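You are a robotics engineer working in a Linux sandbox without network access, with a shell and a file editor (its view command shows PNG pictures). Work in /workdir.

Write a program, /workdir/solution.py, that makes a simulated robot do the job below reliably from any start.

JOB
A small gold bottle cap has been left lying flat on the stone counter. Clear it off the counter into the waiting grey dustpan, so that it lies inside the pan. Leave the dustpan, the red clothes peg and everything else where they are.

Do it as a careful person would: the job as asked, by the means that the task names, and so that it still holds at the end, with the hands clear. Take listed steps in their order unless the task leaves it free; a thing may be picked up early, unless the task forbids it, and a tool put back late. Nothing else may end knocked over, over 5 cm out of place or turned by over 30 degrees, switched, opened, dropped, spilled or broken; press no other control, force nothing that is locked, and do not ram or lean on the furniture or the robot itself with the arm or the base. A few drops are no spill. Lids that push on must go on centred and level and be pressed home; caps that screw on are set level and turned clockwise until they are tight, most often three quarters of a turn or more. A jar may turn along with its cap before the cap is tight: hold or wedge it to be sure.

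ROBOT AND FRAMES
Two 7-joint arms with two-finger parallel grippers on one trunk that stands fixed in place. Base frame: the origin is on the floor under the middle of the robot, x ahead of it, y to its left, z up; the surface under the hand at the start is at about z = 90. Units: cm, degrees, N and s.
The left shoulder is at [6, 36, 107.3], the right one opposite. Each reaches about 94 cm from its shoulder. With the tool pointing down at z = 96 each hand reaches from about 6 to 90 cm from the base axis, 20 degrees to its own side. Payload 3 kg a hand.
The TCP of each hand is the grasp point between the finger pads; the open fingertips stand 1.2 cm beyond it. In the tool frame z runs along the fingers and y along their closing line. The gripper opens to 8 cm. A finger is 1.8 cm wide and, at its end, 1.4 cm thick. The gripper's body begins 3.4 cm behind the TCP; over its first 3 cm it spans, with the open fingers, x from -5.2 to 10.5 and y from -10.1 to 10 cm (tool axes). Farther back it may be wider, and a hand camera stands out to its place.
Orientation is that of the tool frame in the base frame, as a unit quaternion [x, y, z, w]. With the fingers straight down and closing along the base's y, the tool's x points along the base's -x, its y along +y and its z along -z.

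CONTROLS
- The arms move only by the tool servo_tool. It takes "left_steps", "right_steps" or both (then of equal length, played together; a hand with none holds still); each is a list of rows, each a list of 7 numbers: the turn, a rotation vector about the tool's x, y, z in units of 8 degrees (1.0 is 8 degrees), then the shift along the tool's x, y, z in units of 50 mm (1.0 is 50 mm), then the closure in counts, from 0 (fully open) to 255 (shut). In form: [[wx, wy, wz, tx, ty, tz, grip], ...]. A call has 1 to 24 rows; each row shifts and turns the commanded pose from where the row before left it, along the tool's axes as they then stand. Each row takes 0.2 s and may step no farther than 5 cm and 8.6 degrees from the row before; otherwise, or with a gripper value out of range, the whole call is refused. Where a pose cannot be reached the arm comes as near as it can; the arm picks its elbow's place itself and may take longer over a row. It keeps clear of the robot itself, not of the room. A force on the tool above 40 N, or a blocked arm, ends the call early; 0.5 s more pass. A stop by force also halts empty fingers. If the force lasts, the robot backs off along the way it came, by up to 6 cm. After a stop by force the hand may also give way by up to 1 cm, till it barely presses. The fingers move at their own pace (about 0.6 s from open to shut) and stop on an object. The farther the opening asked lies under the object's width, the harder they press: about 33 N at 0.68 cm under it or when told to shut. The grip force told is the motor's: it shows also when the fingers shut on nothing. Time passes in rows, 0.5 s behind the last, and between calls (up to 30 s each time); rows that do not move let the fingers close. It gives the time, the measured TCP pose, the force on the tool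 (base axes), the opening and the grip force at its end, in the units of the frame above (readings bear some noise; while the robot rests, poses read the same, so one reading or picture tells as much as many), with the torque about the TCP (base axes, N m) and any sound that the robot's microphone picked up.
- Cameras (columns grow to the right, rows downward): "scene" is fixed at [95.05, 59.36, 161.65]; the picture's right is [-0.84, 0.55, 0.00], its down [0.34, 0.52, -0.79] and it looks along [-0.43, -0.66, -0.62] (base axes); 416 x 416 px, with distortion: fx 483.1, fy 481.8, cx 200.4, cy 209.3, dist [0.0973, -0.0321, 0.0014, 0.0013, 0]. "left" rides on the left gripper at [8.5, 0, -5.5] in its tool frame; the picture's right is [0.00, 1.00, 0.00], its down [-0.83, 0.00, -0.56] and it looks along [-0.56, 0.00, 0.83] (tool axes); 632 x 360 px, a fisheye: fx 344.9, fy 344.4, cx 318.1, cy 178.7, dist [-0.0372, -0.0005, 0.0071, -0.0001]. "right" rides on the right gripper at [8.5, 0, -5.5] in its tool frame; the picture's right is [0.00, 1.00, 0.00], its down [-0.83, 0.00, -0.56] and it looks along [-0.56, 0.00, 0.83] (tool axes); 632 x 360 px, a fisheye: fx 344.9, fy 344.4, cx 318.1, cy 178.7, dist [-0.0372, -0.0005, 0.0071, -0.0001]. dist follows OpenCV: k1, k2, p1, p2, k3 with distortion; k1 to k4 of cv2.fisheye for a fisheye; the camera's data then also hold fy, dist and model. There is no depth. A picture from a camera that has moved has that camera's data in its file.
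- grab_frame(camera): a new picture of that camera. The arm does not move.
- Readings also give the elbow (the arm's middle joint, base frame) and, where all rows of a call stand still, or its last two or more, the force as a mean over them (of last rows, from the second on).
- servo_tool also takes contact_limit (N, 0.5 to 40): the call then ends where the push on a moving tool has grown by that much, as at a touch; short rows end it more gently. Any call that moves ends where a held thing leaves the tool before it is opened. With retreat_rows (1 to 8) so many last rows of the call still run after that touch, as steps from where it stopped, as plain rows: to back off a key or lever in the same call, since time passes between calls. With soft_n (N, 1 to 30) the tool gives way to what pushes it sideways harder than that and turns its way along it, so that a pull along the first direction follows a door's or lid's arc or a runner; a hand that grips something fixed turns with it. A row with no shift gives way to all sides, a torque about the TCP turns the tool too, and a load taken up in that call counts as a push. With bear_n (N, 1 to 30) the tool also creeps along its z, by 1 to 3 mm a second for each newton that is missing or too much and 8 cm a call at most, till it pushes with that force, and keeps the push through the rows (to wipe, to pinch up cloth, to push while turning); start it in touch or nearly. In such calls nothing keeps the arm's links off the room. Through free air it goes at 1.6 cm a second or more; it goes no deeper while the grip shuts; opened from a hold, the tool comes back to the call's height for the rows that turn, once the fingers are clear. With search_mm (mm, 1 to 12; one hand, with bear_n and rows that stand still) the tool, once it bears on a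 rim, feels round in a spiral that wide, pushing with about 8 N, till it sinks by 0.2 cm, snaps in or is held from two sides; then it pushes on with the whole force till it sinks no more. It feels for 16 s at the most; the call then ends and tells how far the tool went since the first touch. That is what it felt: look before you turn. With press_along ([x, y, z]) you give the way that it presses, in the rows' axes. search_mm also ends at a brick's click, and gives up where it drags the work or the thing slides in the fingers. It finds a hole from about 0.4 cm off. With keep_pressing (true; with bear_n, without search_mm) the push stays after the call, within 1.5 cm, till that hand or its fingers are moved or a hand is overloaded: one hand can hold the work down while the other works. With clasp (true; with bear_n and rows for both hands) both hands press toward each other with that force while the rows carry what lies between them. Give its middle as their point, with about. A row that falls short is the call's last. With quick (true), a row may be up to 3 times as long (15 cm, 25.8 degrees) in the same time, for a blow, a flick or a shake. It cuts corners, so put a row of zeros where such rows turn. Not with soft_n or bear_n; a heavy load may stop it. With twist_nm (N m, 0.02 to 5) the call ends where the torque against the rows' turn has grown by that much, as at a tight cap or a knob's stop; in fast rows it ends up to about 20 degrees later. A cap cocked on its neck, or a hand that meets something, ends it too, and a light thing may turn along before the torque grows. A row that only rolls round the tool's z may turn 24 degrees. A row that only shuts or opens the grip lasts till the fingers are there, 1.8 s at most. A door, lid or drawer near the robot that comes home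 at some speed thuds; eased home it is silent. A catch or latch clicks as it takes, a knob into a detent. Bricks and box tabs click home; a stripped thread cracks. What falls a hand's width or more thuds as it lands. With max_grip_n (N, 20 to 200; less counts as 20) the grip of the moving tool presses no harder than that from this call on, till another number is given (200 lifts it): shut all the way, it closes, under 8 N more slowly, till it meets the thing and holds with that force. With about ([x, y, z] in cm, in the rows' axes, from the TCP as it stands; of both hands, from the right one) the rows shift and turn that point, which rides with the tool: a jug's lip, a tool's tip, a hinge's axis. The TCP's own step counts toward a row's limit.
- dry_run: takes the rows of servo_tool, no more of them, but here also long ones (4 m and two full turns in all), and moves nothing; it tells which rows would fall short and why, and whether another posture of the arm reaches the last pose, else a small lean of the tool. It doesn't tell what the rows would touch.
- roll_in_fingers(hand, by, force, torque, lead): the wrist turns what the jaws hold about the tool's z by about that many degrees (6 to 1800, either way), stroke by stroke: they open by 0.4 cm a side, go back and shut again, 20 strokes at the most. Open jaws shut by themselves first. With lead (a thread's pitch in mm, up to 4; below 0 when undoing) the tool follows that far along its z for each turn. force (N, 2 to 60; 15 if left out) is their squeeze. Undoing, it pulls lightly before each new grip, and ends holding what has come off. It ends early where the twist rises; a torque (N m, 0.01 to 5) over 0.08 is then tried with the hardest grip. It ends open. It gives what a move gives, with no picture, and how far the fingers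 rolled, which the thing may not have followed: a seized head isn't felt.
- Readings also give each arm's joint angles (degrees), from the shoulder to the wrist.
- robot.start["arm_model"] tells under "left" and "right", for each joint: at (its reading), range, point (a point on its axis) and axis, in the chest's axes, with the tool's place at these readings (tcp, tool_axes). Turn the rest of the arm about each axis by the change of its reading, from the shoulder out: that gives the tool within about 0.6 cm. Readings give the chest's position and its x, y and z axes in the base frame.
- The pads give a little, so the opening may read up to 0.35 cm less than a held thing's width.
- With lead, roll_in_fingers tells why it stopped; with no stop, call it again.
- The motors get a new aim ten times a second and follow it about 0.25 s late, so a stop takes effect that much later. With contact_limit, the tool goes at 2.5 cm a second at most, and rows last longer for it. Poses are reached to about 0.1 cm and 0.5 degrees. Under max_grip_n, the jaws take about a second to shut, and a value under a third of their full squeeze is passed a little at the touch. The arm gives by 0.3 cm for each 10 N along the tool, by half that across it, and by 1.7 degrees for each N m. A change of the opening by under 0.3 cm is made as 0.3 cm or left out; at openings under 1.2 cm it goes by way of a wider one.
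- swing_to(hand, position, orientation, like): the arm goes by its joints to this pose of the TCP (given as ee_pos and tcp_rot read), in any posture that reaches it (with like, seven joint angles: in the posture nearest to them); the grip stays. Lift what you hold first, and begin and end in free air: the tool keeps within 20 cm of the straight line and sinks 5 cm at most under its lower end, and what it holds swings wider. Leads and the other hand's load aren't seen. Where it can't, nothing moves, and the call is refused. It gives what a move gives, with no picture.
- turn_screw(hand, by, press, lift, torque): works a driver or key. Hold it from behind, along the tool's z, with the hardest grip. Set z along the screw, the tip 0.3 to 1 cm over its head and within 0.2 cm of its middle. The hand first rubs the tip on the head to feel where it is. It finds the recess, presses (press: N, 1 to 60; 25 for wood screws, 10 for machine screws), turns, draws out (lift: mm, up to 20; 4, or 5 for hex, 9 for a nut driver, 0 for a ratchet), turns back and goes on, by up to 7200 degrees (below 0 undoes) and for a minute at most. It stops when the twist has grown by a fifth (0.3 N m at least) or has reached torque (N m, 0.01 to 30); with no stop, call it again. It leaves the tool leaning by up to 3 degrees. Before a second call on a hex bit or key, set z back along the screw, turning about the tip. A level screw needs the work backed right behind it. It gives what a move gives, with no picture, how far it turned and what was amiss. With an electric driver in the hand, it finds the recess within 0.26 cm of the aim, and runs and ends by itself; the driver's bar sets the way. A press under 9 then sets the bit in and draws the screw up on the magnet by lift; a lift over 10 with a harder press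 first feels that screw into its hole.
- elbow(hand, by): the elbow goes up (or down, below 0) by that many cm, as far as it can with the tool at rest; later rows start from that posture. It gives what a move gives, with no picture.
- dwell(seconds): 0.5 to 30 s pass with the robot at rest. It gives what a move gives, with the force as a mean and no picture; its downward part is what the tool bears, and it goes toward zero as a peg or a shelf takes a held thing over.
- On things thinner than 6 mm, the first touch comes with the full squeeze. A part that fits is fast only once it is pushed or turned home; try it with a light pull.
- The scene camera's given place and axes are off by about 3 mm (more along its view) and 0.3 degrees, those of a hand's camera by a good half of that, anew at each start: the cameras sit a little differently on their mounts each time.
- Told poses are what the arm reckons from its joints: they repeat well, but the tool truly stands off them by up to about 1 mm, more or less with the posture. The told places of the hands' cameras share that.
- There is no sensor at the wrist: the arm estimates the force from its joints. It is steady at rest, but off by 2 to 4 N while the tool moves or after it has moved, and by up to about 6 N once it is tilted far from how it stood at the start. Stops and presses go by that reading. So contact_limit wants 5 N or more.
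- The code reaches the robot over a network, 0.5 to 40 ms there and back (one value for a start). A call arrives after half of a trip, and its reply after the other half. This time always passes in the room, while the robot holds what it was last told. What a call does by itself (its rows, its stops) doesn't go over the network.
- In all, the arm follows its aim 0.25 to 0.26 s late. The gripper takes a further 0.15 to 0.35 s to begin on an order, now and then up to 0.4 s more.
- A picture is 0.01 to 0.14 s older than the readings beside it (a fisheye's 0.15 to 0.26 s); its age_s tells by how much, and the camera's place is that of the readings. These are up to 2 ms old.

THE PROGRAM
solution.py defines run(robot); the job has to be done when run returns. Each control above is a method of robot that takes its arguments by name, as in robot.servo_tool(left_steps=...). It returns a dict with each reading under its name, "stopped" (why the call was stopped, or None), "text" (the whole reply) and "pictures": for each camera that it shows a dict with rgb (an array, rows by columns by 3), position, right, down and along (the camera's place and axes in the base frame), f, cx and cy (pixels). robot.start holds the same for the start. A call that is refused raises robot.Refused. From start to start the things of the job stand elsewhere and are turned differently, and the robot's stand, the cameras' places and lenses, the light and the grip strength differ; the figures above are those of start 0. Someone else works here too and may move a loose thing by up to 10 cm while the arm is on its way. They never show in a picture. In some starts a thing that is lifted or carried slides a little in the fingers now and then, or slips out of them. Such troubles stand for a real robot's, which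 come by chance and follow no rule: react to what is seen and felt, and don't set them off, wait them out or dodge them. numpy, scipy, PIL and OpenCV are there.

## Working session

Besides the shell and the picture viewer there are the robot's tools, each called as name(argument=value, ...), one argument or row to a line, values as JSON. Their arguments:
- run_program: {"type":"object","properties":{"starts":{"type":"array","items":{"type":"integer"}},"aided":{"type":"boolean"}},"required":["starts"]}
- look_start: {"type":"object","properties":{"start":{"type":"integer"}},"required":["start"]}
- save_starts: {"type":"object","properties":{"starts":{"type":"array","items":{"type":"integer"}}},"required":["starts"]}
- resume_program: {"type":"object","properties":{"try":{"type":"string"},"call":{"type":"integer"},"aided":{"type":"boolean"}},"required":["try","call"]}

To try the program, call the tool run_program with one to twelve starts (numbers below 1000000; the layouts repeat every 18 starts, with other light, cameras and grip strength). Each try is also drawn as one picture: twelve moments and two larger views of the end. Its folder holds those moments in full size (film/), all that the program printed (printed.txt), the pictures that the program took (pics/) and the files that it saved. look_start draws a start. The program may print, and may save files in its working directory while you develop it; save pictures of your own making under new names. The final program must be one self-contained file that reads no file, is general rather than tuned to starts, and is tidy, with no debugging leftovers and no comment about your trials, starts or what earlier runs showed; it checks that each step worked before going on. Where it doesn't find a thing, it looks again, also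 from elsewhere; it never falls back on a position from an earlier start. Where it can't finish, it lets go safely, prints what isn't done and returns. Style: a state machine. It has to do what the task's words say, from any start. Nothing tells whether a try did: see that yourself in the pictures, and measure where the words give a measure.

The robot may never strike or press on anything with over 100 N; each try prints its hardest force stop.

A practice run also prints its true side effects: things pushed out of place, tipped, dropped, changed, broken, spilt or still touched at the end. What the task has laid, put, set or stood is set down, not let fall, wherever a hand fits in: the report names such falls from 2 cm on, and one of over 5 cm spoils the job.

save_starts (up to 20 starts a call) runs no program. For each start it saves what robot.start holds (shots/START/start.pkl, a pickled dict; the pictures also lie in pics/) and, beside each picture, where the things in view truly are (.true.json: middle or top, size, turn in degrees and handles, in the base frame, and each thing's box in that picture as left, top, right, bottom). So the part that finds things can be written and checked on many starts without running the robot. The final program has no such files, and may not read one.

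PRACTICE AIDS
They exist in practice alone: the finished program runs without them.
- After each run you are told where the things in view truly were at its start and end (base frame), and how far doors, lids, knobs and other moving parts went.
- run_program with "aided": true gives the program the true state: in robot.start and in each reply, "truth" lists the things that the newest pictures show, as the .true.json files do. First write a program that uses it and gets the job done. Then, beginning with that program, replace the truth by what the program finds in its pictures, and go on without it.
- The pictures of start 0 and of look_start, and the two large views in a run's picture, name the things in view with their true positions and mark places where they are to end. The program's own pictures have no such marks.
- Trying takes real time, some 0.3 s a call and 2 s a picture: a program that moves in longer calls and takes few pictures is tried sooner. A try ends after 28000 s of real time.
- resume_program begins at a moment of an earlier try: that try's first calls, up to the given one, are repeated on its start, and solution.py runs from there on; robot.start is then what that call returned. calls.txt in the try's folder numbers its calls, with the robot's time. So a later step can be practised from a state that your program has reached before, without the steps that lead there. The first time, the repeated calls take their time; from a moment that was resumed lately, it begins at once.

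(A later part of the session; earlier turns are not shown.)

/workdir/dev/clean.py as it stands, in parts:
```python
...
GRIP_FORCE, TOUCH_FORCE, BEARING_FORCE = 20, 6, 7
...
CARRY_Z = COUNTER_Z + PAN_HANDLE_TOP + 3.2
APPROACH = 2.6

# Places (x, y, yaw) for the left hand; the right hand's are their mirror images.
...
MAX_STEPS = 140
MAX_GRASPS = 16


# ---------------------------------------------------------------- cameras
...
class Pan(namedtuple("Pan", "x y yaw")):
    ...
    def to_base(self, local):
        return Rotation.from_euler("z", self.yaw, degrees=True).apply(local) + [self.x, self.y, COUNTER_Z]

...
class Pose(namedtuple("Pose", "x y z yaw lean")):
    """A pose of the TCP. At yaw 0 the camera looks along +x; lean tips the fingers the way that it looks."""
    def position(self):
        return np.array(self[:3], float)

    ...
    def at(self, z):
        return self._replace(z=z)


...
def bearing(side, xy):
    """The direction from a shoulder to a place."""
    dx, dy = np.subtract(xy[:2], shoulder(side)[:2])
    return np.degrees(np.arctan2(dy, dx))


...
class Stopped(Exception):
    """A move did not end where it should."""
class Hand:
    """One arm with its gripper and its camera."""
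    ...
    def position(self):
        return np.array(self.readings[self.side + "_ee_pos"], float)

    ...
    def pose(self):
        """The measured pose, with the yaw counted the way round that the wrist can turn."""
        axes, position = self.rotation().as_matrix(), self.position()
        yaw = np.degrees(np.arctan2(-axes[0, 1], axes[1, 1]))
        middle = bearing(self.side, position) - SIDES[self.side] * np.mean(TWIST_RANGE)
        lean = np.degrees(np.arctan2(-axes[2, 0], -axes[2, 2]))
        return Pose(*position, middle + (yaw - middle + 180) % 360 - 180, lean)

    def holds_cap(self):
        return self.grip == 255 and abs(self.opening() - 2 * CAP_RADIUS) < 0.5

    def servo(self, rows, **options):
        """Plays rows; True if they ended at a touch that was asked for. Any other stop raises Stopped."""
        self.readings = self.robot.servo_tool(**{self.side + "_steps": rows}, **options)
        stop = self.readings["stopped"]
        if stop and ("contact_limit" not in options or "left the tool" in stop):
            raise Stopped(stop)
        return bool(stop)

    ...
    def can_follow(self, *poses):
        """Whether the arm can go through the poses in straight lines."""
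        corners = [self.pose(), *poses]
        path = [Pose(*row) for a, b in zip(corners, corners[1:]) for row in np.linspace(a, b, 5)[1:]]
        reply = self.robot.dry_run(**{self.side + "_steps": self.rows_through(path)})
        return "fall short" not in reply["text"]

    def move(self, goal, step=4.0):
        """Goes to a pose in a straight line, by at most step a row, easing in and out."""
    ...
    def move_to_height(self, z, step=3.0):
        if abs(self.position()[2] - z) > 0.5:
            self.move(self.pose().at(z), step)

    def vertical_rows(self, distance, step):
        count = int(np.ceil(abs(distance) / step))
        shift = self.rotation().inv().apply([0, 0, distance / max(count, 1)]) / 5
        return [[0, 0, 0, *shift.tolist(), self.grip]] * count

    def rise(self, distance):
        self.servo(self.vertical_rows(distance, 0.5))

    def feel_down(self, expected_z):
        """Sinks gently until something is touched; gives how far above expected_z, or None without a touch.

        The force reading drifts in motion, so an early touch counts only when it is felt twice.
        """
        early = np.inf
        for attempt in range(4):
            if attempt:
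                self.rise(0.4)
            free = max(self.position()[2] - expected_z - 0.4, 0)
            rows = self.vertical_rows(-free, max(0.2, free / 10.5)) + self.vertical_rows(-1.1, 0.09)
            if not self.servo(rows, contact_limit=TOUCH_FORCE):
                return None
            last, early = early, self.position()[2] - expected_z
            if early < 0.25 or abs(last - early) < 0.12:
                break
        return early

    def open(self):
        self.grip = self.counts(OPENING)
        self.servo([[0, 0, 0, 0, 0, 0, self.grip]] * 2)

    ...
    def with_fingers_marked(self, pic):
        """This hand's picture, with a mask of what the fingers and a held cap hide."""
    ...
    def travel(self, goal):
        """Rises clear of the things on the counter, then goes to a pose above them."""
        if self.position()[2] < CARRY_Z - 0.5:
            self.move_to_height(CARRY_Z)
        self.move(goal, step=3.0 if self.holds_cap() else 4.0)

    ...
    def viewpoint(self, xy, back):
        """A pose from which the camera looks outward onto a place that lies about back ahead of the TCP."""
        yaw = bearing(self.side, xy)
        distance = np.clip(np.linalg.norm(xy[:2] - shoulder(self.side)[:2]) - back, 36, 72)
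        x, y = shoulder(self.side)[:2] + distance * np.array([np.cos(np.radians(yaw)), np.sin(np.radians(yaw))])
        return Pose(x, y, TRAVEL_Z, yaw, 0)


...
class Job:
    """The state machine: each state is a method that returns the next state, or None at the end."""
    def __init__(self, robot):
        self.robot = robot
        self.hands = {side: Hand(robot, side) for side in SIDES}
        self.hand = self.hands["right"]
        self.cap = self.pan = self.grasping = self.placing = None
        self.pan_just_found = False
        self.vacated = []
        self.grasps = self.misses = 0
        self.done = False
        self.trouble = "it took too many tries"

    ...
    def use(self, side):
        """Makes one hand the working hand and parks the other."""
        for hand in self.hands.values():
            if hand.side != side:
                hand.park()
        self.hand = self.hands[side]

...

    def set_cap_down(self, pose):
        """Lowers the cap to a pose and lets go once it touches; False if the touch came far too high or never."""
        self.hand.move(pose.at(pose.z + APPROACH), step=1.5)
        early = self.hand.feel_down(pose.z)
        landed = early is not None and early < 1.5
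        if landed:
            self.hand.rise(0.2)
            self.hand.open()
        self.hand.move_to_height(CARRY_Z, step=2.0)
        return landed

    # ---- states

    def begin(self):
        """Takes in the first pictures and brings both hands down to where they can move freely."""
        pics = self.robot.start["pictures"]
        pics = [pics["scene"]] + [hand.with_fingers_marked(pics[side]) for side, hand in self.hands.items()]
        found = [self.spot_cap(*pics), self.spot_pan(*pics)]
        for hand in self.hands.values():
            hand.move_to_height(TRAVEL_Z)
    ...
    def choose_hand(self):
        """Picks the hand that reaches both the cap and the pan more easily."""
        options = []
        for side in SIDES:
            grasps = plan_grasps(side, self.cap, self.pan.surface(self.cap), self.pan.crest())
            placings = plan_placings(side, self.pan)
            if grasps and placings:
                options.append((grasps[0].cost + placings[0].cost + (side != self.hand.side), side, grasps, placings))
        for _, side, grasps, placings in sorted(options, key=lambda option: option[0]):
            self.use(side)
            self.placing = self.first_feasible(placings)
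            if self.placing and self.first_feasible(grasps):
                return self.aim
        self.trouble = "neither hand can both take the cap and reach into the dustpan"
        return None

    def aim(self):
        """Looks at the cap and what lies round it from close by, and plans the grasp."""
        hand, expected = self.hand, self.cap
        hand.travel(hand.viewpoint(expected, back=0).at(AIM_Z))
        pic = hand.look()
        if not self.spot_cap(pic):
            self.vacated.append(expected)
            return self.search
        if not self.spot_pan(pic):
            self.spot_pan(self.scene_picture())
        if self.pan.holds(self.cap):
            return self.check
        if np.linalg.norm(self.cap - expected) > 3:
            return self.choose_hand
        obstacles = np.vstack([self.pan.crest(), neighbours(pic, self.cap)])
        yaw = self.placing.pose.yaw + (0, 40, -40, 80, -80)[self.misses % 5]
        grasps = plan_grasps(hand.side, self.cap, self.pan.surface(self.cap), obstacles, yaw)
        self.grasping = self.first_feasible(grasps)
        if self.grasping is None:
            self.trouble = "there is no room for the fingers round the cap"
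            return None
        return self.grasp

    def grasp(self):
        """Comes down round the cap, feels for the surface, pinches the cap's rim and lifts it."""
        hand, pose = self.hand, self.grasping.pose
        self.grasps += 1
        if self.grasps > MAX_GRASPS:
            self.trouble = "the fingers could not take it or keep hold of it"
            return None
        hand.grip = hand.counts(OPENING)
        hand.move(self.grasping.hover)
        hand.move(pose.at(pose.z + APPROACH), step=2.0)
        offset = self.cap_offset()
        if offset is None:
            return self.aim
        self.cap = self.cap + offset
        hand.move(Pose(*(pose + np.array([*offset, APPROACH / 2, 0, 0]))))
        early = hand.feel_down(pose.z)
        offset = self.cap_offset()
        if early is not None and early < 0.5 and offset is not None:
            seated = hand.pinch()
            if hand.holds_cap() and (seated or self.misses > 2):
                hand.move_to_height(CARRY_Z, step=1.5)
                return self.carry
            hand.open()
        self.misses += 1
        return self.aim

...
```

```bash
cd /workdir; python3 - <<'EOF'
p='dev/clean.py'
s=open(p).read()
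old=s[s.index("    def feel_down(self, expected_z):"):s.index("    def open(self):")]
new='''    def feel_down(self, expected_z, lowest_z):
        """Sinks gently, to lowest_z at most; gives how far above expected_z it touched, or None without a touch.

        The force reading drifts in motion, so an early touch counts only when it is felt twice.
        """
        early = np.inf
        for attempt in range(4):
            if attempt:
                self.rise(0.4)
            free = max(self.position()[2] - expected_z - 0.4, 0)
            rows = self.vertical_rows(-free, max(0.2, free / 10.5))
            rows += self.vertical_rows(lowest_z - expected_z - 0.4, 0.09)
            if not self.servo(rows, contact_limit=TOUCH_FORCE):
                return None
            last, early = early, self.position()[2] - expected_z
            if early < 0.25 or abs(last - early) < 0.12:
                break
        return early

'''
s=s.replace(old,new)
old=s[s.index("    def set_cap_down(self, pose):"):s.index("    # ---- states")]
new='''    def set_cap_down(self, pose):
        """Lowers the cap to a hair above a pose and lets go; False if something was in the way."""
        self.hand.move(pose.at(pose.z + APPROACH), step=1.5)
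        early = self.hand.feel_down(pose.z, pose.z + RELEASE_GAP)
        landed = early is None or early < 1.5
        if landed:
            self.hand.open()
        self.hand.move_to_height(CARRY_Z, step=2.0)
        return landed

'''
s=s.replace(old,new)
s=s.replace("early = hand.feel_down(pose.z)\n","early = hand.feel_down(pose.z, pose.z - 0.7)\n")
s=s.replace("APPROACH = 2.6\n","APPROACH, RELEASE_GAP = 2.6, 0.25\n")
s=s.replace("MAX_GRASPS = 16\n","MAX_GRASPS = 16\nMAX_SECOND_LOOKS = 3\n")
s=s.replace("self.grasps = self.misses = 0","self.grasps = self.misses = self.second_looks = 0")
s=s.replace('''        self.trouble = "neither hand can both take the cap and reach into the dustpan"
        return None
''','''        self.trouble = "neither hand can both take the cap and reach into the dustpan"
        return self.look_again

    def look_again(self):
        """No way to the cap was found: takes the nearer hand's camera to a new place, to measure things anew."""
        self.second_looks += 1
        if self.second_looks > MAX_SECOND_LOOKS:
            return None
        self.use("left" if self.cap[1] > 0 else "right")
        self.hand.travel(self.hand.viewpoint(self.cap, back=3 * self.second_looks))
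        return self.search
''')
s=s.replace('''            self.trouble = "there is no room for the fingers round the cap"
            return None
''','''            self.trouble = "there is no room for the fingers round the cap"
            return self.look_again
''')
open(p,'w').write(s)
t=open('dev/trace.txt').read()
t=t.replace('''    def feel(self, z):
        e = fd(self, z);''','''    def feel(self, z, low):
        e = fd(self, z, low);''').replace("choose_hand aim","choose_hand look_again aim")
open('dev/trace.txt','w').write(t)
EOF
cat > dev/probe_drop.txt <<'EOF'


# ---- development harness: the cap is let go at chosen spots to exercise the recovery
SPOTS = {0: [(0, 14.3), (6, -14.2), (11, 14.0)],
         1: [(15, 0), (13.3, 9), (17.5, -4), (15, -10)],
         2: [(13, -12.3), (9, 12.6), (4, -12.8)],
         3: [(-5, 14.5), (-7, -13.5), (-21, 3)],
         4: ["peg", "peg+1.2", "peg+2.2"],
         5: [(16.5, 11.5), (18.5, 0), (12.5, 3), (14, -11)]}

def run(robot):
    job = Job(robot)
    truth = {t["name"]: t for t in robot.start["truth"]}
    spots = list(SPOTS[WHICH(robot)])
    real = Job.carry
    def carry(self):
        hand = self.hand
        if spots and hand.holds_cap():
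            spot = spots.pop(0)
            if isinstance(spot, str):
                xy = np.array(PEG[0][:2]) + [float(spot[3:] or 0), 0]
            else:
                xy = self.pan.to_base([*spot, 0])[:2]
            for yaw in (hand.pose().yaw, bearing(hand.side, xy)):
                for lean in (0, 20):
                    goal = Pose(*xy, CARRY_Z, yaw, lean)
                    if hand.can_follow(goal):
                        hand.travel(goal)
                        hand.open()
                        print("=== let go at", spot, xy)
                        raise Stopped("harness")
            print("=== spot out of reach", spot)
            return self.carry
        return real(self)
    carry.__name__ = "carry"
    Job.carry = carry
    look = Hand.look
    def look2(self):
        reply = self.robot.grab_frame(camera=self.side)
        for t in reply.get("truth", []):
            if t["name"] == "clothes peg": PEG[0] = t["centre"]
            if t["name"] in ("crown cap", "dustpan"):
                key = (t["name"], tuple(np.round(t["centre"], 1)))
                if key not in SEEN:
                    SEEN.add(key); print("      truth", t["name"], t["centre"], t.get("yaw"), t.get("tilt"))
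        return self.with_fingers_marked(reply["pictures"][self.side])
    Hand.look = look2
    for t in robot.start["truth"]:
        if t["name"] == "clothes peg": PEG[0] = t["centre"]
    job.run()

PEG, SEEN = [None], set()
def WHICH(robot):
    pan = next(t for t in robot.start["truth"] if t["name"] == "dustpan")["centre"]
    table = {(65.9, -15.4): 0, (59.0, -0.6): 1, (59.8, -10.2): 2, (52.6, -10.8): 3, (71.5, -7.7): 4, (59.1, -25.6): 5}
    return table[min(table, key=lambda k: np.hypot(k[0] - pan[0], k[1] - pan[1]))]
EOF
cat dev/clean.py dev/trace.txt dev/probe_drop.txt > solution.py; python3 -c "import ast;ast.parse(open('/workdir/solution.py').read())"
```

```text
(no output)
```

run_program(
  starts=[4,11,12,16,15,13],
  aided=true,
)

```text
start 4: the program ran to its end; ended at 140 s after 146 calls; force stops 0; side effects: crown cap on the floor; crown cap was dropped, not set down; picture: runs/017_start4/film.png
truly, at the start (base frame, cm): crown cap middle [39.7, 15.2, 90.3], turned -154.0 degrees; dustpan middle [65.9, -15.4, 93.2], turned -178.0 degrees; peg jaw middle [44.5, 18.4, 90.5], turned to -0.0 degrees (shut 0.0, open 18.0); clothes peg middle [45.6, 18.2, 90.5], turned -90.0 degrees
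truly, at the end (base frame, cm): dustpan middle [65.9, -15.4, 93.2], turned -178.0 degrees; peg jaw middle [44.5, 18.4, 90.5], turned to -0.0 degrees (shut 0.0, open 18.0); clothes peg middle [45.6, 18.2, 90.5], turned -90.0 degrees; wiping cloth middle [61.4, 55.0, 90.1], its own corners [[56.6, 65.1, 90.1], [56.4, 45.3, 90.1], [56.9, 45.0, 90.3], [56.7, 64.9, 90.4]], 53% lying open; milk jug middle [70.7, 54.0, 96.0], turned 0.0 degrees
truly, parts that move: peg jaw turns from 0 (shut) to 18 (open) degrees: -0 at the start, -0 to -0 on the way, -0 at the end
[4.3] begin -> choose_hand r at=[ 59.1 -26.4 113.    0.   -0. ] o=8.0 cap=[39.24 14.8 ] uv=[ 25.3 -31.5] pan=[  65.44  -15.95 -178.32]
[4.3] choose_hand -> aim r at=[ 59.1 -26.4 113.    0.   -0. ] o=8.0 cap=[39.24 14.8 ] uv=[ 25.3 -31.5] pan=[  65.44  -15.95 -178.32]
      truth crown cap [39.7, 15.2, 90.3] -154.0 0
      truth dustpan [65.9, -15.4, 93.2] -178.0 0
[10.9] aim -> grasp r at=[ 39.2  14.8 104.   56.8   0.1] o=8.0 cap=[39.39 15.16] uv=[ 25.13 -31.86] pan=[  65.44  -15.95 -178.32]
      truth crown cap [36.3, 10.0, 90.3] -157.0 0
    offset None
[15.5] grasp -> aim r at=[39.4 15.2 93.7  1.8 -0. ] o=4.81 cap=[39.39 15.16] uv=[ 25.13 -31.86] pan=[  65.44  -15.95 -178.32]
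      truth crown cap [35.1, 8.1, 90.3] -155.0 0
[19.4] aim -> search r at=[ 39.4  15.1 104.   57.    0.3] o=4.81 cap=[39.39 15.16] uv=[ 25.13 -31.86] pan=[  65.44  -15.95 -178.32]
[20.9] search -> choose_hand r at=[ 39.3  15.2 113.   56.8   0.1] o=4.81 cap=[34.55  7.69] uv=[ 30.19 -24.53] pan=[  65.44  -15.95 -178.32]
[20.9] choose_hand -> aim r at=[ 39.3  15.2 113.   56.8   0.1] o=4.81 cap=[34.55  7.69] uv=[ 30.19 -24.53] pan=[  65.44  -15.95 -178.32]
[23.8] aim -> grasp r at=[ 34.6   7.7 104.   56.8   0.2] o=4.81 cap=[34.84  8.03] uv=[ 29.89 -24.87] pan=[  65.44  -15.95 -178.32]
    offset [0.06 0.33]
    touch early 0.04
    offset [ 0.08 -0.06]
    pinch True 0.0 3.14 18.5
[37.3] grasp -> carry r at=[34.9  8.4 99.3  1.8  0.3] o=3.14 cap=[34.91  8.36] uv=[ 29.81 -25.2 ] pan=[  65.44  -15.95 -178.32]
=== let go at (0, 14.3) [ 65.86 -30.24]
carry was cut short: harness
[45.4] recover -> search r at=[ 66.  -30.3  99.5   1.8   0.2] o=4.85 cap=[34.91  8.36] uv=[ 29.81 -25.2 ] pan=[  65.44  -15.95 -178.32]
      truth crown cap [65.9, -30.2, 0.3] -154.0 0
[84.0] search -> choose_hand l at=[ 68.1  14.  112.9 -20.2  -0.3] o=8.0 cap=[ 83.54 -55.47] uv=[-15.82  41.93] pan=[  65.6   -14.4  -177.07]
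[72.5] choose_hand -> aim r at=[ 29.9 -44.9 113.1  -0.2  -0.1] o=4.85 cap=[ 83.54 -55.47] uv=[-15.82  41.93] pan=[  65.6   -14.4  -177.07]
[92.1] aim -> search r at=[ 75.9 -53.4 104.  -13.9   0. ] o=4.85 cap=[ 83.54 -55.47] uv=[-15.82  41.93] pan=[  65.6   -14.4  -177.07]
[140.2] search -> None l at=[ 44.   30.  113.1 -59.6  -0.2] o=8.0 cap=[ 83.54 -55.47] uv=[-16.11  42.01] pan=[  65.67  -14.18 -177.57]
Not done: the cap was not seen to lie in the dustpan, because the cap was not found.

start 11: the program ran to its end; ended at 230 s after 192 calls; force stops 0; side effects: none; picture: runs/017_start11/film.png
truly, at the start (base frame, cm): crown cap middle [38.3, -17.1, 90.3], turned -160.0 degrees; dustpan middle [59.0, -0.6, 93.2], turned -107.0 degrees; clothes peg middle [38.5, 13.0, 90.5], turned -90.0 degrees; peg jaw middle [37.4, 13.2, 90.5], turned to -0.0 degrees (shut 0.0, open 18.0); milk jug middle [60.7, 39.0, 96.0], turned 0.0 degrees; wiping cloth middle [51.4, 40.0, 90.1], its own corners [[46.6, 50.1, 90.1], [46.4, 30.3, 90.1], [46.9, 30.0, 90.3], [46.7, 49.9, 90.4]], 53% lying open
truly, at the end (base frame, cm): crown cap middle [57.8, -4.4, 90.7], turned -153.0 degrees; dustpan middle [59.0, -0.3, 93.2], turned -105.0 degrees; wiping cloth middle [51.4, 40.0, 90.1], its own corners [[46.6, 50.1, 90.1], [46.4, 30.3, 90.1], [46.9, 30.0, 90.3], [46.7, 49.9, 90.4]], 53% lying open; clothes peg middle [38.5, 13.0, 90.5], turned -90.0 degrees; peg jaw middle [37.4, 13.2, 90.5], turned to -0.0 degrees (shut 0.0, open 18.0); strawberry middle [57.5, 56.4, 91.7], turned -91.0 degrees; milk jug middle [60.7, 39.0, 96.0], turned 0.0 degrees; fruit dish middle [59.0, 56.0, 92.1], turned -90.0 degrees; strawberry middle [60.7, 56.0, 92.0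], turned -90.0 degrees; pestle middle [57.0, 73.0, 97.0], turned -90.0 degrees
truly, parts that move: peg jaw turns from 0 (shut) to 18 (open) degrees: -0 at the start, -0 to -0 on the way, -0 at the end
-> aim r at=[ 50.6 -17.5 113.   22.6  -0.2] o=4.85 cap=[ 44.67 -22.11] uv=[24.62 -8.4 ] pan=[  59.08   -0.45 -104.78]
[165.0] aim -> grasp r at=[ 44.6 -22.1 104.   19.9   0. ] o=4.85 cap=[ 44.46 -22.52] uv=[24.95 -8.59] pan=[  59.01   -0.5  -104.45]
    offset [0.13 0.04]
    touch early 0.02
    offset [0.08 0.05]
    pinch True 0.0 3.12 22.3
[176.6] grasp -> carry r at=[ 44.6 -22.4  99.4  36.1   0. ] o=3.12 cap=[ 44.59 -22.48] uv=[24.88 -8.48] pan=[  59.01   -0.5  -104.45]
=== let go at (15, -10) [ 45.58 -12.53]
carry was cut short: harness
[182.1] recover -> search r at=[ 45.6 -12.6  99.5  36.2   0. ] o=4.83 cap=[ 44.59 -22.48] uv=[24.88 -8.48] pan=[  59.01   -0.5  -104.45]
      truth crown cap [45.6, -12.8, 90.6] -143.0 10
[184.0] search -> choose_hand r at=[ 45.6 -12.6 113.   36.2   0. ] o=4.83 cap=[ 45.49 -12.87] uv=[15.36 -9.93] pan=[  58.97   -0.51 -104.62]
[184.0] choose_hand -> aim r at=[ 45.6 -12.6 113.   36.2   0. ] o=4.83 cap=[ 45.49 -12.87] uv=[15.36 -9.93] pan=[  58.97   -0.51 -104.62]
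[186.5] aim -> grasp r at=[ 45.5 -12.8 104.   30.6  -0.1] o=4.83 cap=[ 45.63 -12.82] uv=[15.33 -9.87] pan=[  58.99   -0.43 -104.38]
    offset [-0.01 -0.02]
    touch early -0.02
      truth crown cap [45.5, -12.9, 90.6] -143.0 10
    offset [-0.08  0.1 ]
    pinch False 0.34 0.0 15.5
[199.6] grasp -> aim r at=[ 45.8 -13.3  92.  101.1   9.1] o=4.78 cap=[ 45.62 -12.84] uv=[15.35 -9.87] pan=[  58.99   -0.43 -104.38]
      truth crown cap [45.0, -13.1, 90.5] -142.0 9
      truth dustpan [59.0, -0.3, 93.2] -105.0 0
[204.1] aim -> grasp r at=[ 45.7 -12.8 104.   30.5  -0.1] o=4.78 cap=[ 44.99 -13.1 ] uv=[ 15.83 -10.05] pan=[  58.77   -0.38 -104.88]
    offset [0.02 0.02]
    touch early -0.02
      truth crown cap [45.0, -13.2, 90.5] -142.0 8
    offset [0.07 0.18]
    pinch True 0.05 3.05 21.2
[217.1] grasp -> carry r at=[ 45.1 -13.6  99.3  86.3   9. ] o=3.05 cap=[ 45.01 -13.08] uv=[ 15.8  -10.04] pan=[  58.77   -0.38 -104.88]
      truth crown cap [57.0, -7.2, 98.6] -153.0 1
[219.3] carry -> place r at=[56.9 -7.4 99.6 74.9 -0.1] o=3.05 cap=[ 45.01 -13.08] uv=[ 15.8  -10.03] pan=[  58.93   -0.57 -105.62]
    touch early None
[227.9] place -> check r at=[57.8 -4.6 99.6 75.   0.1] o=4.75 cap=[ 45.01 -13.08] uv=[ 15.8  -10.03] pan=[  58.93   -0.57 -105.62]
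      truth crown cap [57.8, -4.4, 90.7] -153.0 0
[230.0] check -> None r at=[ 50.9  -8.8 112.9  31.1   0.1] o=4.75 cap=[57.77 -4.39] uv=[4.14 0.04] pan=[  58.85   -0.39 -105.55]
Done: the cap lies in the dustpan.

start 12: the program ran to its end; ended at 59 s after 50 calls; force stops 0; side effects: none; picture: runs/017_start12/film.png
truly, at the start (base frame, cm): crown cap middle [33.0, -6.8, 90.3], turned -18.0 degrees; dustpan middle [59.8, -10.2, 93.2], turned 43.0 degrees; peg jaw middle [34.5, 15.1, 90.5], turned to -0.0 degrees (shut 0.0, open 18.0); clothes peg middle [35.6, 14.9, 90.5], turned -90.0 degrees
truly, at the end (base frame, cm): crown cap middle [83.6, -6.0, 90.3], turned -149.0 degrees; dustpan middle [59.8, -10.2, 93.2], turned 43.0 degrees; cutlery tub middle [99.8, -16.0, 99.8], turned -94.0 degrees; wiping cloth middle [51.4, 45.0, 90.1], its own corners [[46.6, 55.1, 90.1], [46.4, 35.3, 90.1], [46.9, 35.0, 90.3], [46.7, 54.9, 90.4]], 53% lying open; milk jug middle [60.7, 44.0, 96.0], turned 0.0 degrees; strawberry middle [57.5, 61.4, 91.7], turned -91.0 degrees; spatula middle [101.9, 2.8, 91.8], turned -14.0 degrees; fruit dish middle [59.0, 61.0, 92.1], turned -90.0 degrees; dish rack middle [107.5, -3.5, 95.1], turned -94.0 degrees; strawberry middle [60.7, 61.0, 92.0], turned -90.0 degrees; plastic bowl middle [112.9, -9.9, 95.3], turned -94.0 degrees
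truly, parts that move: peg jaw turns from 0 (shut) to 18 (open) degrees: -0 at the start, -0 to -0 on the way, -0 at the end
rness
[31.2] recover -> search l at=[ 76.8 -10.4  99.8 -33.4  20.4] o=4.84 cap=[33.01 -6.65] uv=[-16.29  20.38] pan=[ 58.84 -10.33  43.28]
search was cut short: the left hand fell short
[35.4] recover -> search l at=[ 76.6 -10.4 111.2 -33.2  20.4] o=4.84 cap=[33.01 -6.65] uv=[-16.29  20.38] pan=[ 58.84 -10.33  43.28]
search was cut short: the left hand fell short
[38.7] recover -> search l at=[ 76.5 -10.2 111.7 -33.1  20.3] o=4.84 cap=[33.01 -6.65] uv=[-16.29  20.38] pan=[ 58.84 -10.33  43.28]
search was cut short: the left hand fell short
[42.0] recover -> search l at=[ 76.3 -10.2 112.1 -33.2  20.3] o=4.84 cap=[33.01 -6.65] uv=[-16.29  20.38] pan=[ 58.84 -10.33  43.28]
      truth crown cap [83.6, -6.0, 90.3] -149.0 180
[45.9] search -> choose_hand l at=[ 66.3  -3.5 113.  -33.2   0.2] o=4.84 cap=[83.29 -6.16] uv=[ 20.56 -13.17] pan=[ 59.17 -10.    41.68]
[45.9] choose_hand -> look_again l at=[ 66.3  -3.5 113.  -33.2   0.2] o=4.84 cap=[83.29 -6.16] uv=[ 20.56 -13.17] pan=[ 59.17 -10.    41.68]
[54.5] look_again -> search r at=[ 73.2 -10.  112.8  20.9  -0.2] o=8.0 cap=[83.29 -6.16] uv=[ 20.56 -13.17] pan=[ 59.17 -10.    41.68]
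[54.5] search -> choose_hand r at=[ 73.2 -10.  112.8  20.9  -0.2] o=8.0 cap=[84.12 -6.05] uv=[ 20.55 -13.13] pan=[ 60.1  -10.26  42.53]
[54.5] choose_hand -> look_again r at=[ 73.2 -10.  112.8  20.9  -0.2] o=8.0 cap=[84.12 -6.05] uv=[ 20.55 -13.13] pan=[ 60.1  -10.26  42.53]
[56.5] look_again -> search r at=[ 73.2 -10.2 113.   21.4   0.2] o=8.0 cap=[84.12 -6.05] uv=[ 20.55 -13.13] pan=[ 60.1  -10.26  42.53]
[56.5] search -> choose_hand r at=[ 73.2 -10.2 113.   21.4   0.2] o=8.0 cap=[83.92 -6.1 ] uv=[ 20.6  -13.23] pan=[ 59.8  -10.26  42.53]
[56.5] choose_hand -> look_again r at=[ 73.2 -10.2 113.   21.4   0.2] o=8.0 cap=[83.92 -6.1 ] uv=[ 20.6  -13.23] pan=[ 59.8  -10.26  42.53]
[58.5] look_again -> search r at=[ 73.2 -10.2 113.   20.9  -0.1] o=8.0 cap=[83.92 -6.1 ] uv=[ 20.6  -13.23] pan=[ 59.8  -10.26  42.53]
[58.5] search -> choose_hand r at=[ 73.2 -10.2 113.   20.9  -0.1] o=8.0 cap=[83.95 -6.07] uv=[ 20.63 -13.24] pan=[ 59.8  -10.26  42.53]
[58.5] choose_hand -> look_again r at=[ 73.2 -10.2 113.   20.9  -0.1] o=8.0 cap=[83.95 -6.07] uv=[ 20.63 -13.24] pan=[ 59.8  -10.26  42.53]
[58.5] look_again -> None r at=[ 73.2 -10.2 113.   20.9  -0.1] o=8.0 cap=[83.95 -6.07] uv=[ 20.63 -13.24] pan=[ 59.8  -10.26  42.53]
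Not done: the cap was not seen to lie in the dustpan, because neither hand can both take the cap and reach into the dustpan.

start 16: the program ran to its end; ended at 124 s after 92 calls; force stops 0; side effects: none; picture: runs/017_start16/film.png
truly, at the start (base frame, cm): crown cap middle [43.1, 8.6, 90.3], turned -1.0 degrees; dustpan middle [52.6, -10.8, 93.2], turned -15.0 degrees; peg jaw middle [39.5, 16.2, 90.5], turned to -0.0 degrees (shut 0.0, open 18.0); clothes peg middle [40.6, 16.0, 90.5], turned -90.0 degrees
truly, at the end (base frame, cm): crown cap middle [56.9, -11.9, 90.7], turned -55.0 degrees; dustpan middle [52.6, -10.8, 93.2], turned -15.0 degrees; wiping cloth middle [56.4, 50.0, 90.1], its own corners [[51.6, 60.1, 90.1], [51.4, 40.3, 90.1], [51.9, 40.0, 90.3], [51.7, 59.9, 90.4]], 53% lying open; peg jaw middle [39.5, 16.2, 90.5], turned to -0.0 degrees (shut 0.0, open 18.0); clothes peg middle [40.6, 16.0, 90.5], turned -90.0 degrees; milk jug middle [65.7, 49.0, 96.0], turned 0.0 degrees; strawberry middle [62.5, 66.4, 91.7], turned -91.0 degrees
truly, parts that move: peg jaw turns from 0 (shut) to 18 (open) degrees: -0 at the start, -0 to -0 on the way, -0 at the end
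set [-0.05  0.07]
    pinch True -0.01 3.14 18.6
[50.1] grasp -> carry r at=[ 53.7   7.1  99.3 133.8  -0. ] o=3.14 cap=[53.73  7.11] uv=[-3.27 18.05] pan=[ 52.79 -11.21 -13.2 ]
=== let go at (-7, -13.5) [ 42.89 -22.75]
carry was cut short: harness
[56.9] recover -> search r at=[ 42.8 -22.7  99.4 133.8   0.2] o=4.84 cap=[53.73  7.11] uv=[-3.27 18.05] pan=[ 52.79 -11.21 -13.2 ]
      truth crown cap [42.8, -22.7, 90.3] -65.0 180
[58.9] search -> choose_hand r at=[ 42.8 -22.7 113.  133.8  -0. ] o=4.84 cap=[ 42.91 -22.48] uv=[ -6.66 -13.04] pan=[ 52.43 -11.36 -13.47]
[58.9] choose_hand -> aim r at=[ 42.8 -22.7 113.  133.8  -0. ] o=4.84 cap=[ 42.91 -22.48] uv=[ -6.66 -13.04] pan=[ 52.43 -11.36 -13.47]
[64.0] aim -> grasp r at=[ 42.9 -22.5 104.   20.   -0.3] o=4.84 cap=[ 42.98 -22.83] uv=[ -6.52 -13.35] pan=[ 52.43 -11.36 -13.47]
    offset [-0.26  0.39]
    touch early 0.02
    offset [0.02 0.01]
    pinch True -0.01 3.14 18.6
[79.7] grasp -> carry r at=[ 42.8 -22.5  99.4 169.   -0.1] o=3.14 cap=[ 42.72 -22.43] uv=[ -6.86 -13.03] pan=[ 52.43 -11.36 -13.47]
=== let go at (-21, 3) [32.71 -3.55]
carry was cut short: harness
[85.9] recover -> search r at=[ 32.8  -3.5  99.6 169.    0.3] o=4.84 cap=[ 42.72 -22.43] uv=[ -6.86 -13.03] pan=[ 52.43 -11.36 -13.47]
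      truth crown cap [33.0, -3.5, 90.3] -66.0 180
[87.8] search -> choose_hand r at=[ 32.7  -3.6 113.  169.    0.3] o=4.84 cap=[33.04 -3.29] uv=[-20.73   3.33] pan=[ 52.43 -11.36 -13.47]
[87.8] choose_hand -> aim r at=[ 32.7  -3.6 113.  169.    0.3] o=4.84 cap=[33.04 -3.29] uv=[-20.73   3.33] pan=[ 52.43 -11.36 -13.47]
[93.4] aim -> grasp r at=[ 33.1  -3.2 104.   50.4   0.3] o=4.84 cap=[33.26 -3.61] uv=[-20.31   2.07] pan=[ 52.32 -10.91 -15.15]
    offset [-0.37  0.46]
    touch early 0.02
    offset [0.08 0.33]
    pinch True -0.03 3.14 19.0
[107.6] grasp -> carry r at=[ 32.7  -3.1  99.4 153.9  -9. ] o=3.14 cap=[32.88 -3.15] uv=[-20.79   2.41] pan=[ 52.32 -10.91 -15.15]
      truth crown cap [59.7, -12.9, 98.6] -55.0 171
[111.2] carry -> place r at=[ 59.4 -12.8  99.7 165.3  -0.2] o=3.14 cap=[32.88 -3.15] uv=[-20.9    2.74] pan=[ 52.47 -10.94 -14.22]
    touch early None
[119.7] place -> check r at=[ 56.6 -11.9  99.6 164.8  -0.2] o=4.84 cap=[32.88 -3.15] uv=[-20.9    2.74] pan=[ 52.47 -10.94 -14.22]
      truth crown cap [56.9, -11.9, 90.7] -55.0 180
[124.4] check -> None r at=[ 49.4 -15.4 113.1  25.3   0. ] o=4.84 cap=[ 57.16 -11.91] uv=[4.78 0.04] pan=[ 52.54 -10.66 -15.55]
Done: the cap lies in the dustpan.

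start 15: the program ran to its end; ended at 126 s after 105 calls; force stops 0; side effects: none; picture: runs/017_start15/film.png
truly, at the start (base frame, cm): crown cap middle [42.7, 14.9, 90.3], turned 60.0 degrees; dustpan middle [71.5, -7.7, 93.2], turned 137.0 degrees; peg jaw middle [36.4, 23.2, 90.5], turned to -0.0 degrees (shut 0.0, open 18.0); clothes peg middle [37.5, 23.0, 90.5], turned -90.0 degrees
truly, at the end (base frame, cm): crown cap middle [67.9, -4.7, 90.7], turned 94.0 degrees; dustpan middle [71.5, -7.7, 93.2], turned 137.0 degrees; peg jaw middle [36.4, 23.2, 90.5], turned to -0.0 degrees (shut 0.0, open 18.0); clothes peg middle [37.5, 23.0, 90.5], turned -90.0 degrees; wiping cloth middle [56.4, 50.0, 90.1], its own corners [[51.6, 60.1, 90.1], [51.4, 40.2, 90.1], [51.9, 40.0, 90.3], [51.7, 59.9, 90.4]], 53% lying open; milk jug middle [65.7, 49.0, 96.0], turned 0.0 degrees; strawberry middle [62.5, 66.3, 91.7], turned -91.0 degrees
truly, parts that move: peg jaw turns from 0 (shut) to 18 (open) degrees: -0 at the start, -0 to -0 on the way, -0 at the end
 -8.03 136.45]
    offset [0.07 0.04]
    touch early -0.02
    offset [ 0.19 -0.08]
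    pinch True 0.0 3.15 17.9
[60.6] grasp -> carry r at=[ 45.2  24.3  99.2 -24.8  -0.4] o=3.15 cap=[45.17 24.27] uv=[41.12 -5.48] pan=[ 71.19  -8.03 136.45]
=== let go at peg+1.2 [38.7 23. ]
carry was cut short: harness
[65.9] recover -> search r at=[ 38.7  23.   99.5 -24.8   0.2] o=4.83 cap=[45.17 24.27] uv=[41.12 -5.48] pan=[ 71.19  -8.03 136.45]
      truth crown cap [39.9, 23.1, 90.3] 140.0 180
[67.8] search -> choose_hand r at=[ 38.7  23.  113.1 -24.8   0.2] o=4.83 cap=[39.71 23.04] uv=[44.08 -1.63] pan=[ 71.22  -7.83 137.7 ]
[67.8] choose_hand -> aim r at=[ 38.7  23.  113.1 -24.8   0.2] o=4.83 cap=[39.71 23.04] uv=[44.08 -1.63] pan=[ 71.22  -7.83 137.7 ]
[72.2] aim -> grasp r at=[ 39.7  23.  103.9  60.   -0.2] o=4.83 cap=[39.81 23.  ] uv=[43.98 -1.67] pan=[ 71.22  -7.83 137.7 ]
    offset [0.26 0.07]
    touch early -0.02
    offset [0.2  0.02]
    pinch True -0.01 3.15 18.4
[85.8] grasp -> carry r at=[40.1 23.1 99.2  1.9 -0. ] o=3.15 cap=[40.08 23.08] uv=[43.84 -1.9 ] pan=[ 71.22  -7.83 137.7 ]
=== let go at peg+2.2 [39.7 23. ]
carry was cut short: harness
[90.7] recover -> search r at=[39.7 23.  99.6  1.9  0.1] o=4.83 cap=[40.08 23.08] uv=[43.84 -1.9 ] pan=[ 71.22  -7.83 137.7 ]
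      truth crown cap [39.6, 23.1, 90.3] 139.0 180
[92.7] search -> choose_hand r at=[ 39.7  23.  113.    1.9   0.1] o=4.83 cap=[39.35 22.99] uv=[44.17 -1.93] pan=[ 71.27  -7.59 138.72]
[92.7] choose_hand -> aim r at=[ 39.7  23.  113.    1.9   0.1] o=4.83 cap=[39.35 22.99] uv=[44.17 -1.93] pan=[ 71.27  -7.59 138.72]
[96.2] aim -> grasp r at=[ 39.3  23.  104.   60.7  -0.4] o=4.83 cap=[39.57 23.03] uv=[44.03 -2.11] pan=[ 71.27  -7.59 138.72]
    offset [0.21 0.04]
    touch early -0.01
    offset [ 0.26 -0.01]
    pinch True 0.0 3.15 18.0
[110.0] grasp -> carry r at=[39.8 23.  99.2  2.4  0.1] o=3.15 cap=[39.78 23.07] uv=[43.9  -2.28] pan=[ 71.27  -7.59 138.72]
      truth crown cap [65.5, -2.7, 98.6] 97.0 180
[114.0] carry -> place r at=[ 65.7  -2.9  99.5 -40.2   0.1] o=3.15 cap=[39.78 23.07] uv=[43.99 -0.78] pan=[ 71.18  -7.75 136.55]
    touch early None
[122.6] place -> check r at=[ 68.1  -4.9  99.6 -42.9  -0.3] o=4.83 cap=[39.78 23.07] uv=[43.99 -0.78] pan=[ 71.18  -7.75 136.55]
      truth crown cap [67.9, -4.7, 90.7] 94.0 180
[125.5] check -> None r at=[ 60.8  -8.4 113.1  26.8   0.3] o=4.83 cap=[67.96 -4.76] uv=[ 4.58 -0.31] pan=[ 71.13  -8.09 137.55]
Done: the cap lies in the dustpan.

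start 13: the program ran to its end; ended at 145 s after 131 calls; force stops 0; side effects: none; picture: runs/017_start13/film.png
truly, at the start (base frame, cm): crown cap middle [31.6, -17.7, 90.3], turned -163.0 degrees; dustpan middle [59.1, -25.6, 93.2], turned 135.0 degrees; clothes peg middle [35.6, 1.7, 90.5], turned -90.0 degrees; peg jaw middle [34.5, 1.9, 90.5], turned to -0.0 degrees (shut 0.0, open 18.0); milk jug middle [60.7, 34.0, 96.0], turned 0.0 degrees
truly, at the end (base frame, cm): crown cap middle [55.8, -22.8, 90.7], turned -146.0 degrees; dustpan middle [59.0, -25.6, 93.2], turned 135.0 degrees; clothes peg middle [35.6, 1.7, 90.5], turned -90.0 degrees; peg jaw middle [34.5, 1.9, 90.5], turned to -0.0 degrees (shut 0.0, open 18.0)
truly, parts that move: peg jaw turns from 0 (shut) to 18 (open) degrees: -0 at the start, -0 to -0 on the way, -0 at the end
t=[ 48.2 -19.2 104.  -52.7   0.1] o=4.83 cap=[ 48.32 -19.23] uv=[11.76  2.87] pan=[ 58.51 -25.76 133.62]
    offset [-0.15  0.19]
    touch early 0.04
      truth crown cap [48.6, -19.3, 90.9] -168.0 7
    offset [ 0.08 -0.08]
    pinch True -0.01 3.15 17.2
[88.2] grasp -> carry l at=[ 48.2 -19.1  99.3 -45.6  -9.2] o=3.15 cap=[ 48.17 -19.03] uv=[12.    2.84] pan=[ 58.51 -25.76 133.62]
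=== let go at (14, -11) [56.81 -8.04]
carry was cut short: harness
[94.0] recover -> search l at=[ 56.8  -8.1  99.7 -45.5  -0.3] o=4.83 cap=[ 48.17 -19.03] uv=[12.    2.84] pan=[ 58.51 -25.76 133.62]
      truth crown cap [54.4, -6.3, 90.5] -146.0 6
      truth dustpan [59.0, -25.6, 93.2] 135.0 0
[95.9] search -> choose_hand l at=[ 56.8  -8.  112.9 -45.5  -0.3] o=4.83 cap=[54.1  -6.24] uv=[ 16.96 -10.27] pan=[ 58.63 -25.55 134.37]
[95.9] choose_hand -> aim l at=[ 56.8  -8.  112.9 -45.5  -0.3] o=4.83 cap=[54.1  -6.24] uv=[ 16.96 -10.27] pan=[ 58.63 -25.55 134.37]
[98.5] aim -> grasp l at=[ 54.1  -6.3 104.  -41.5   0.1] o=4.83 cap=[54.17 -6.3 ] uv=[ 17.01 -10.22] pan=[ 58.51 -25.66 133.62]
    offset [0.02 0.1 ]
    touch early 0.02
    offset None
[106.2] grasp -> aim l at=[ 54.   -6.1  91.3 -46.2   9.1] o=4.83 cap=[54.2 -6.2] uv=[ 17.06 -10.31] pan=[ 58.51 -25.66 133.62]
[109.1] aim -> grasp l at=[ 54.2  -6.2 104.  -41.3  -0. ] o=4.83 cap=[54.18 -6.35] uv=[ 16.99 -10.25] pan=[ 58.54 -25.71 133.8 ]
    offset [-0.05  0.21]
    touch early 0.02
    offset None
[117.1] grasp -> aim l at=[ 54.   -6.   91.3 -46.    8.6] o=4.83 cap=[54.13 -6.15] uv=[ 17.17 -10.36] pan=[ 58.54 -25.71 133.8 ]
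[120.0] aim -> grasp l at=[ 54.1  -6.2 104.  -41.5   0.2] o=4.83 cap=[54.16 -6.28] uv=[ 16.89 -10.31] pan=[ 58.52 -25.59 134.12]
    offset [ 0.06 -0.03]
    touch early 0.01
    offset [ 0.15 -0.13]
    pinch True 0.0 3.15 18.4
[132.2] grasp -> carry l at=[ 54.2  -6.2  99.3 -46.3   9. ] o=3.15 cap=[54.22 -6.31] uv=[ 16.83 -10.33] pan=[ 58.52 -25.59 134.12]
      truth crown cap [53.5, -20.4, 98.8] -145.0 3
[134.6] carry -> place l at=[ 53.4 -20.4  99.7 -45.5   0.2] o=3.15 cap=[54.22 -6.31] uv=[ 17.12 -10.37] pan=[ 58.68 -25.82 134.1 ]
    touch early None
[143.6] place -> check l at=[ 55.7 -22.8  99.6 -46.2   0.2] o=4.83 cap=[54.22 -6.31] uv=[ 17.12 -10.37] pan=[ 58.68 -25.82 134.1 ]
      truth crown cap [55.8, -22.8, 90.7] -146.0 0
[145.3] check -> None l at=[ 50.6 -16.7 113.1 -49.4  -0.3] o=4.83 cap=[ 55.49 -22.8 ] uv=[4.15 0.2 ] pan=[ 58.5  -25.66 133.85]
Done: the cap lies in the dustpan.
```

View /workdir/runs/017_start4/film.png

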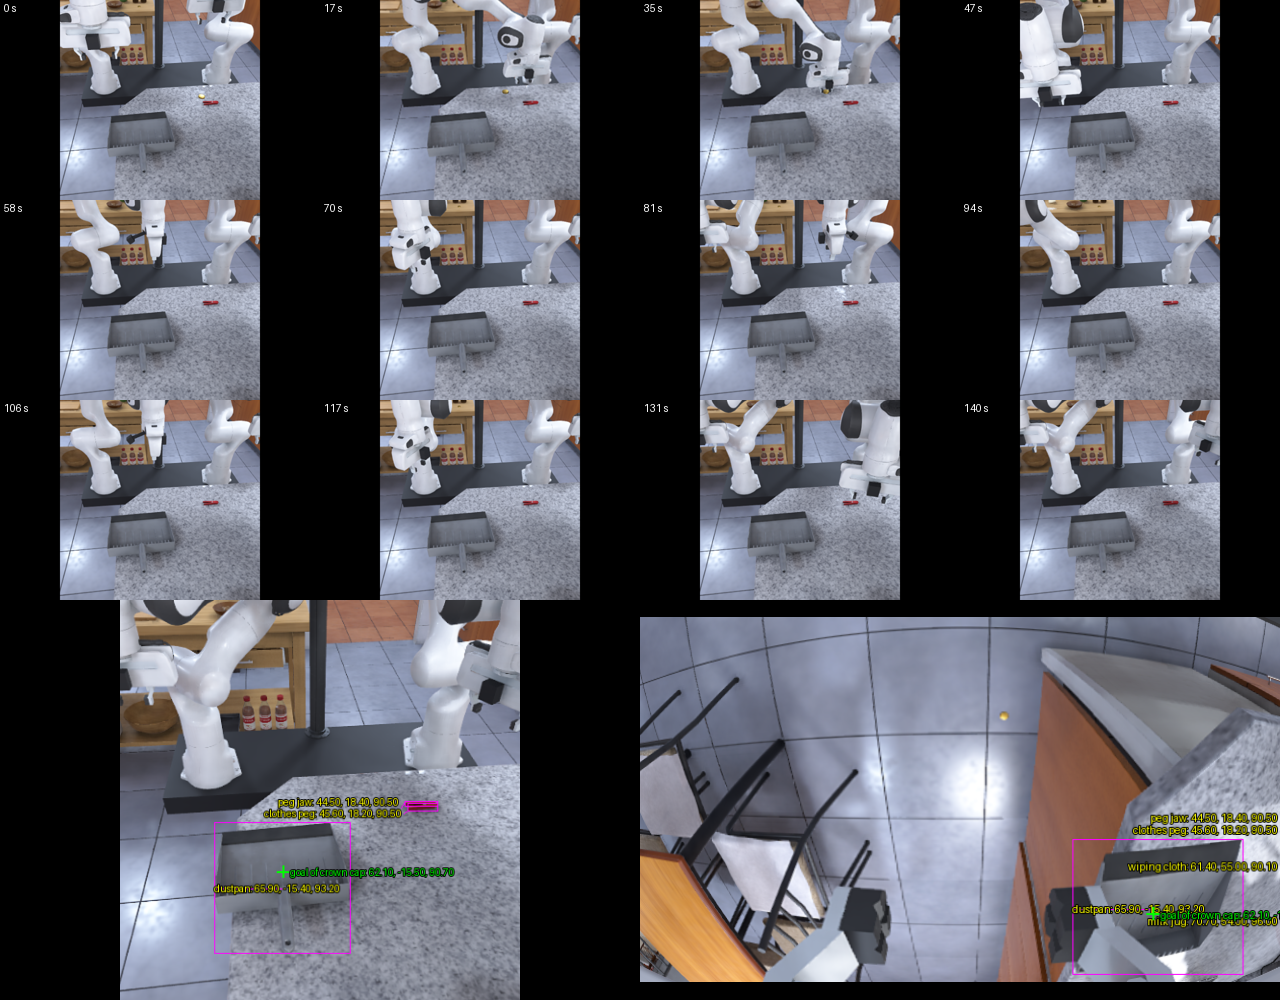

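```bash
cd /workdir; ls runs/017_start13/pics | grep png | tr '\n' ' '; cat dev/common.py; cat dev/eval3.py; cat dev/layouts.py; cat dev/mos.py
```

```text
000_left.png 000_right.png 000_scene.png 008_left.png 013_left.png 016_left.png 027_left.png 028_scene.png 032_left.png 037_left.png 040_left.png 051_left.png 052_scene.png 056_left.png 061_left.png 064_left.png 075_left.png 076_scene.png 080_left.png 085_left.png 088_left.png 099_left.png 100_scene.png 104_left.png 109_left.png 112_left.png 116_left.png 120_left.png 124_left.png 128_left.png 132_left.png 136_left.png 143_left.png 151_left.png import pickle,json,glob
import numpy as np, cv2
def load(s):
    d=pickle.load(open(f'/workdir/shots/{s}/start.pkl','rb'))
    T={}
    for c in('scene','left','right'):
        for t in json.load(open(f'/workdir/shots/{s}/pics/000_{c}.true.json'))['things']: T[t['name']]=t
    return d,T
def project(p,P):
    P=np.asarray(P,float)
    d=P-np.asarray(p['position'])
    x=d@np.asarray(p['right']);y=d@np.asarray(p['down']);z=d@np.asarray(p['along'])
    k=p['dist']
    if p['model']=='fisheye':
        r=np.hypot(x,y)+1e-9;t=np.arctan2(r,z);t2=t*t
        s=t*(1+t2*(k[0]+t2*(k[1]+t2*(k[2]+t2*k[3]))))/r
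        a,b=x*s,y*s
    else:
        x=x/z;y=y/z;r2=x*x+y*y;s=1+r2*(k[0]+r2*(k[1]+r2*k[4]))
        a=x*s+2*k[2]*x*y+k[3]*(r2+2*x*x);b=y*s+k[2]*(r2+2*y*y)+2*k[3]*x*y
    return np.stack([p['f']*a+p['cx'],p['fy']*b+p['cy']],-1)
def rays(p,uv):
    uv=np.asarray(uv,float).reshape(-1,1,2)
    K=np.array([[p['f'],0,p['cx']],[0,p['fy'],p['cy']],[0,0,1.]])
    D=np.asarray(p['dist'],float)
    n=(cv2.fisheye.undistortPoints(uv,K,D) if p['model']=='fisheye' else cv2.undistortPoints(uv,K,D)).reshape(-1,2)
    r=n[:,:1]*np.asarray(p['right'])+n[:,1:]*np.asarray(p['down'])+np.asarray(p['along'])
    return r/np.linalg.norm(r,axis=1,keepdims=True)
def panworld(t,Q):
    Q=np.asarray(Q,float);a=np.radians(t['yaw']);c,s=np.cos(a),np.sin(a)
    return np.stack([t['centre'][0]+c*Q[...,0]-s*Q[...,1],t['centre'][1]+s*Q[...,0]+c*Q[...,1],90+Q[...,2]],-1)
def loadpic(f):
    p=json.load(open(f[:-4]+'.json'))
    for k in('position','right','down','along','dist'):p[k]=np.array(p[k],float)
    p['rgb']=cv2.imread(f)[...,::-1].copy();return p
import sys;sys.path.insert(0,'/workdir')
from common import load
import numpy as np,time
from solution import *
for s in range(18):
    d,T=load(s);P=T['dustpan'];pan=Pan(*P['centre'][:2],P['yaw']);cap=np.array(T['crown cap']['centre'][:2])
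    o=f'{s:2d} '
    t=time.time()
    for side in SIDES:
        g=plan_grasps(side,cap,COUNTER,pan.crest());p=plan_placings(side,pan)
        o+=f' | {side} g={g[0].cost if g else -1:.1f} '
        if p:
            q=p[0].pose;l=pan.to_local(q.position())
            o+=f'p={p[0].cost:.1f} uv=({l[0]:.1f},{l[1]:.1f}) yaw={q.yaw:.0f} rel={(q.yaw-pan.yaw+180)%360-180:.0f} lean={q.lean} gap={clearance(q.position()[None],q.rotation(),pan.crest())[0]:.1f}'
    print(o,f'{time.time()-t:.1f}s')
import sys;sys.path.insert(0,'/workdir')
from common import load
import numpy as np
from solution import *
for s in range(18):
    d,T=load(s);P=T['dustpan'];pan=Pan(*P['centre'][:2],P['yaw']);cap=T['crown cap']['centre']
    print(s,np.array(pan),cap[:2],pan.to_local(cap)[:2].round(1),'peg',T.get('clothes peg',{}).get('centre'))
import sys,glob,os
from PIL import Image,ImageDraw
fs=sys.argv[2:];cols=int(sys.argv[1])
ims=[Image.open(f) for f in fs];w=max(i.width for i in ims);h=max(i.height for i in ims)
W=Image.new('RGB',(w*cols,h*((len(ims)+cols-1)//cols)))
for k,(f,i) in enumerate(zip(fs,ims)):
    W.paste(i,(w*(k%cols),h*(k//cols)));ImageDraw.Draw(W).text((w*(k%cols)+3,h*(k//cols)+3),f[-40:],fill=(0,255,0))
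W.save('/tmp/m.png')
```

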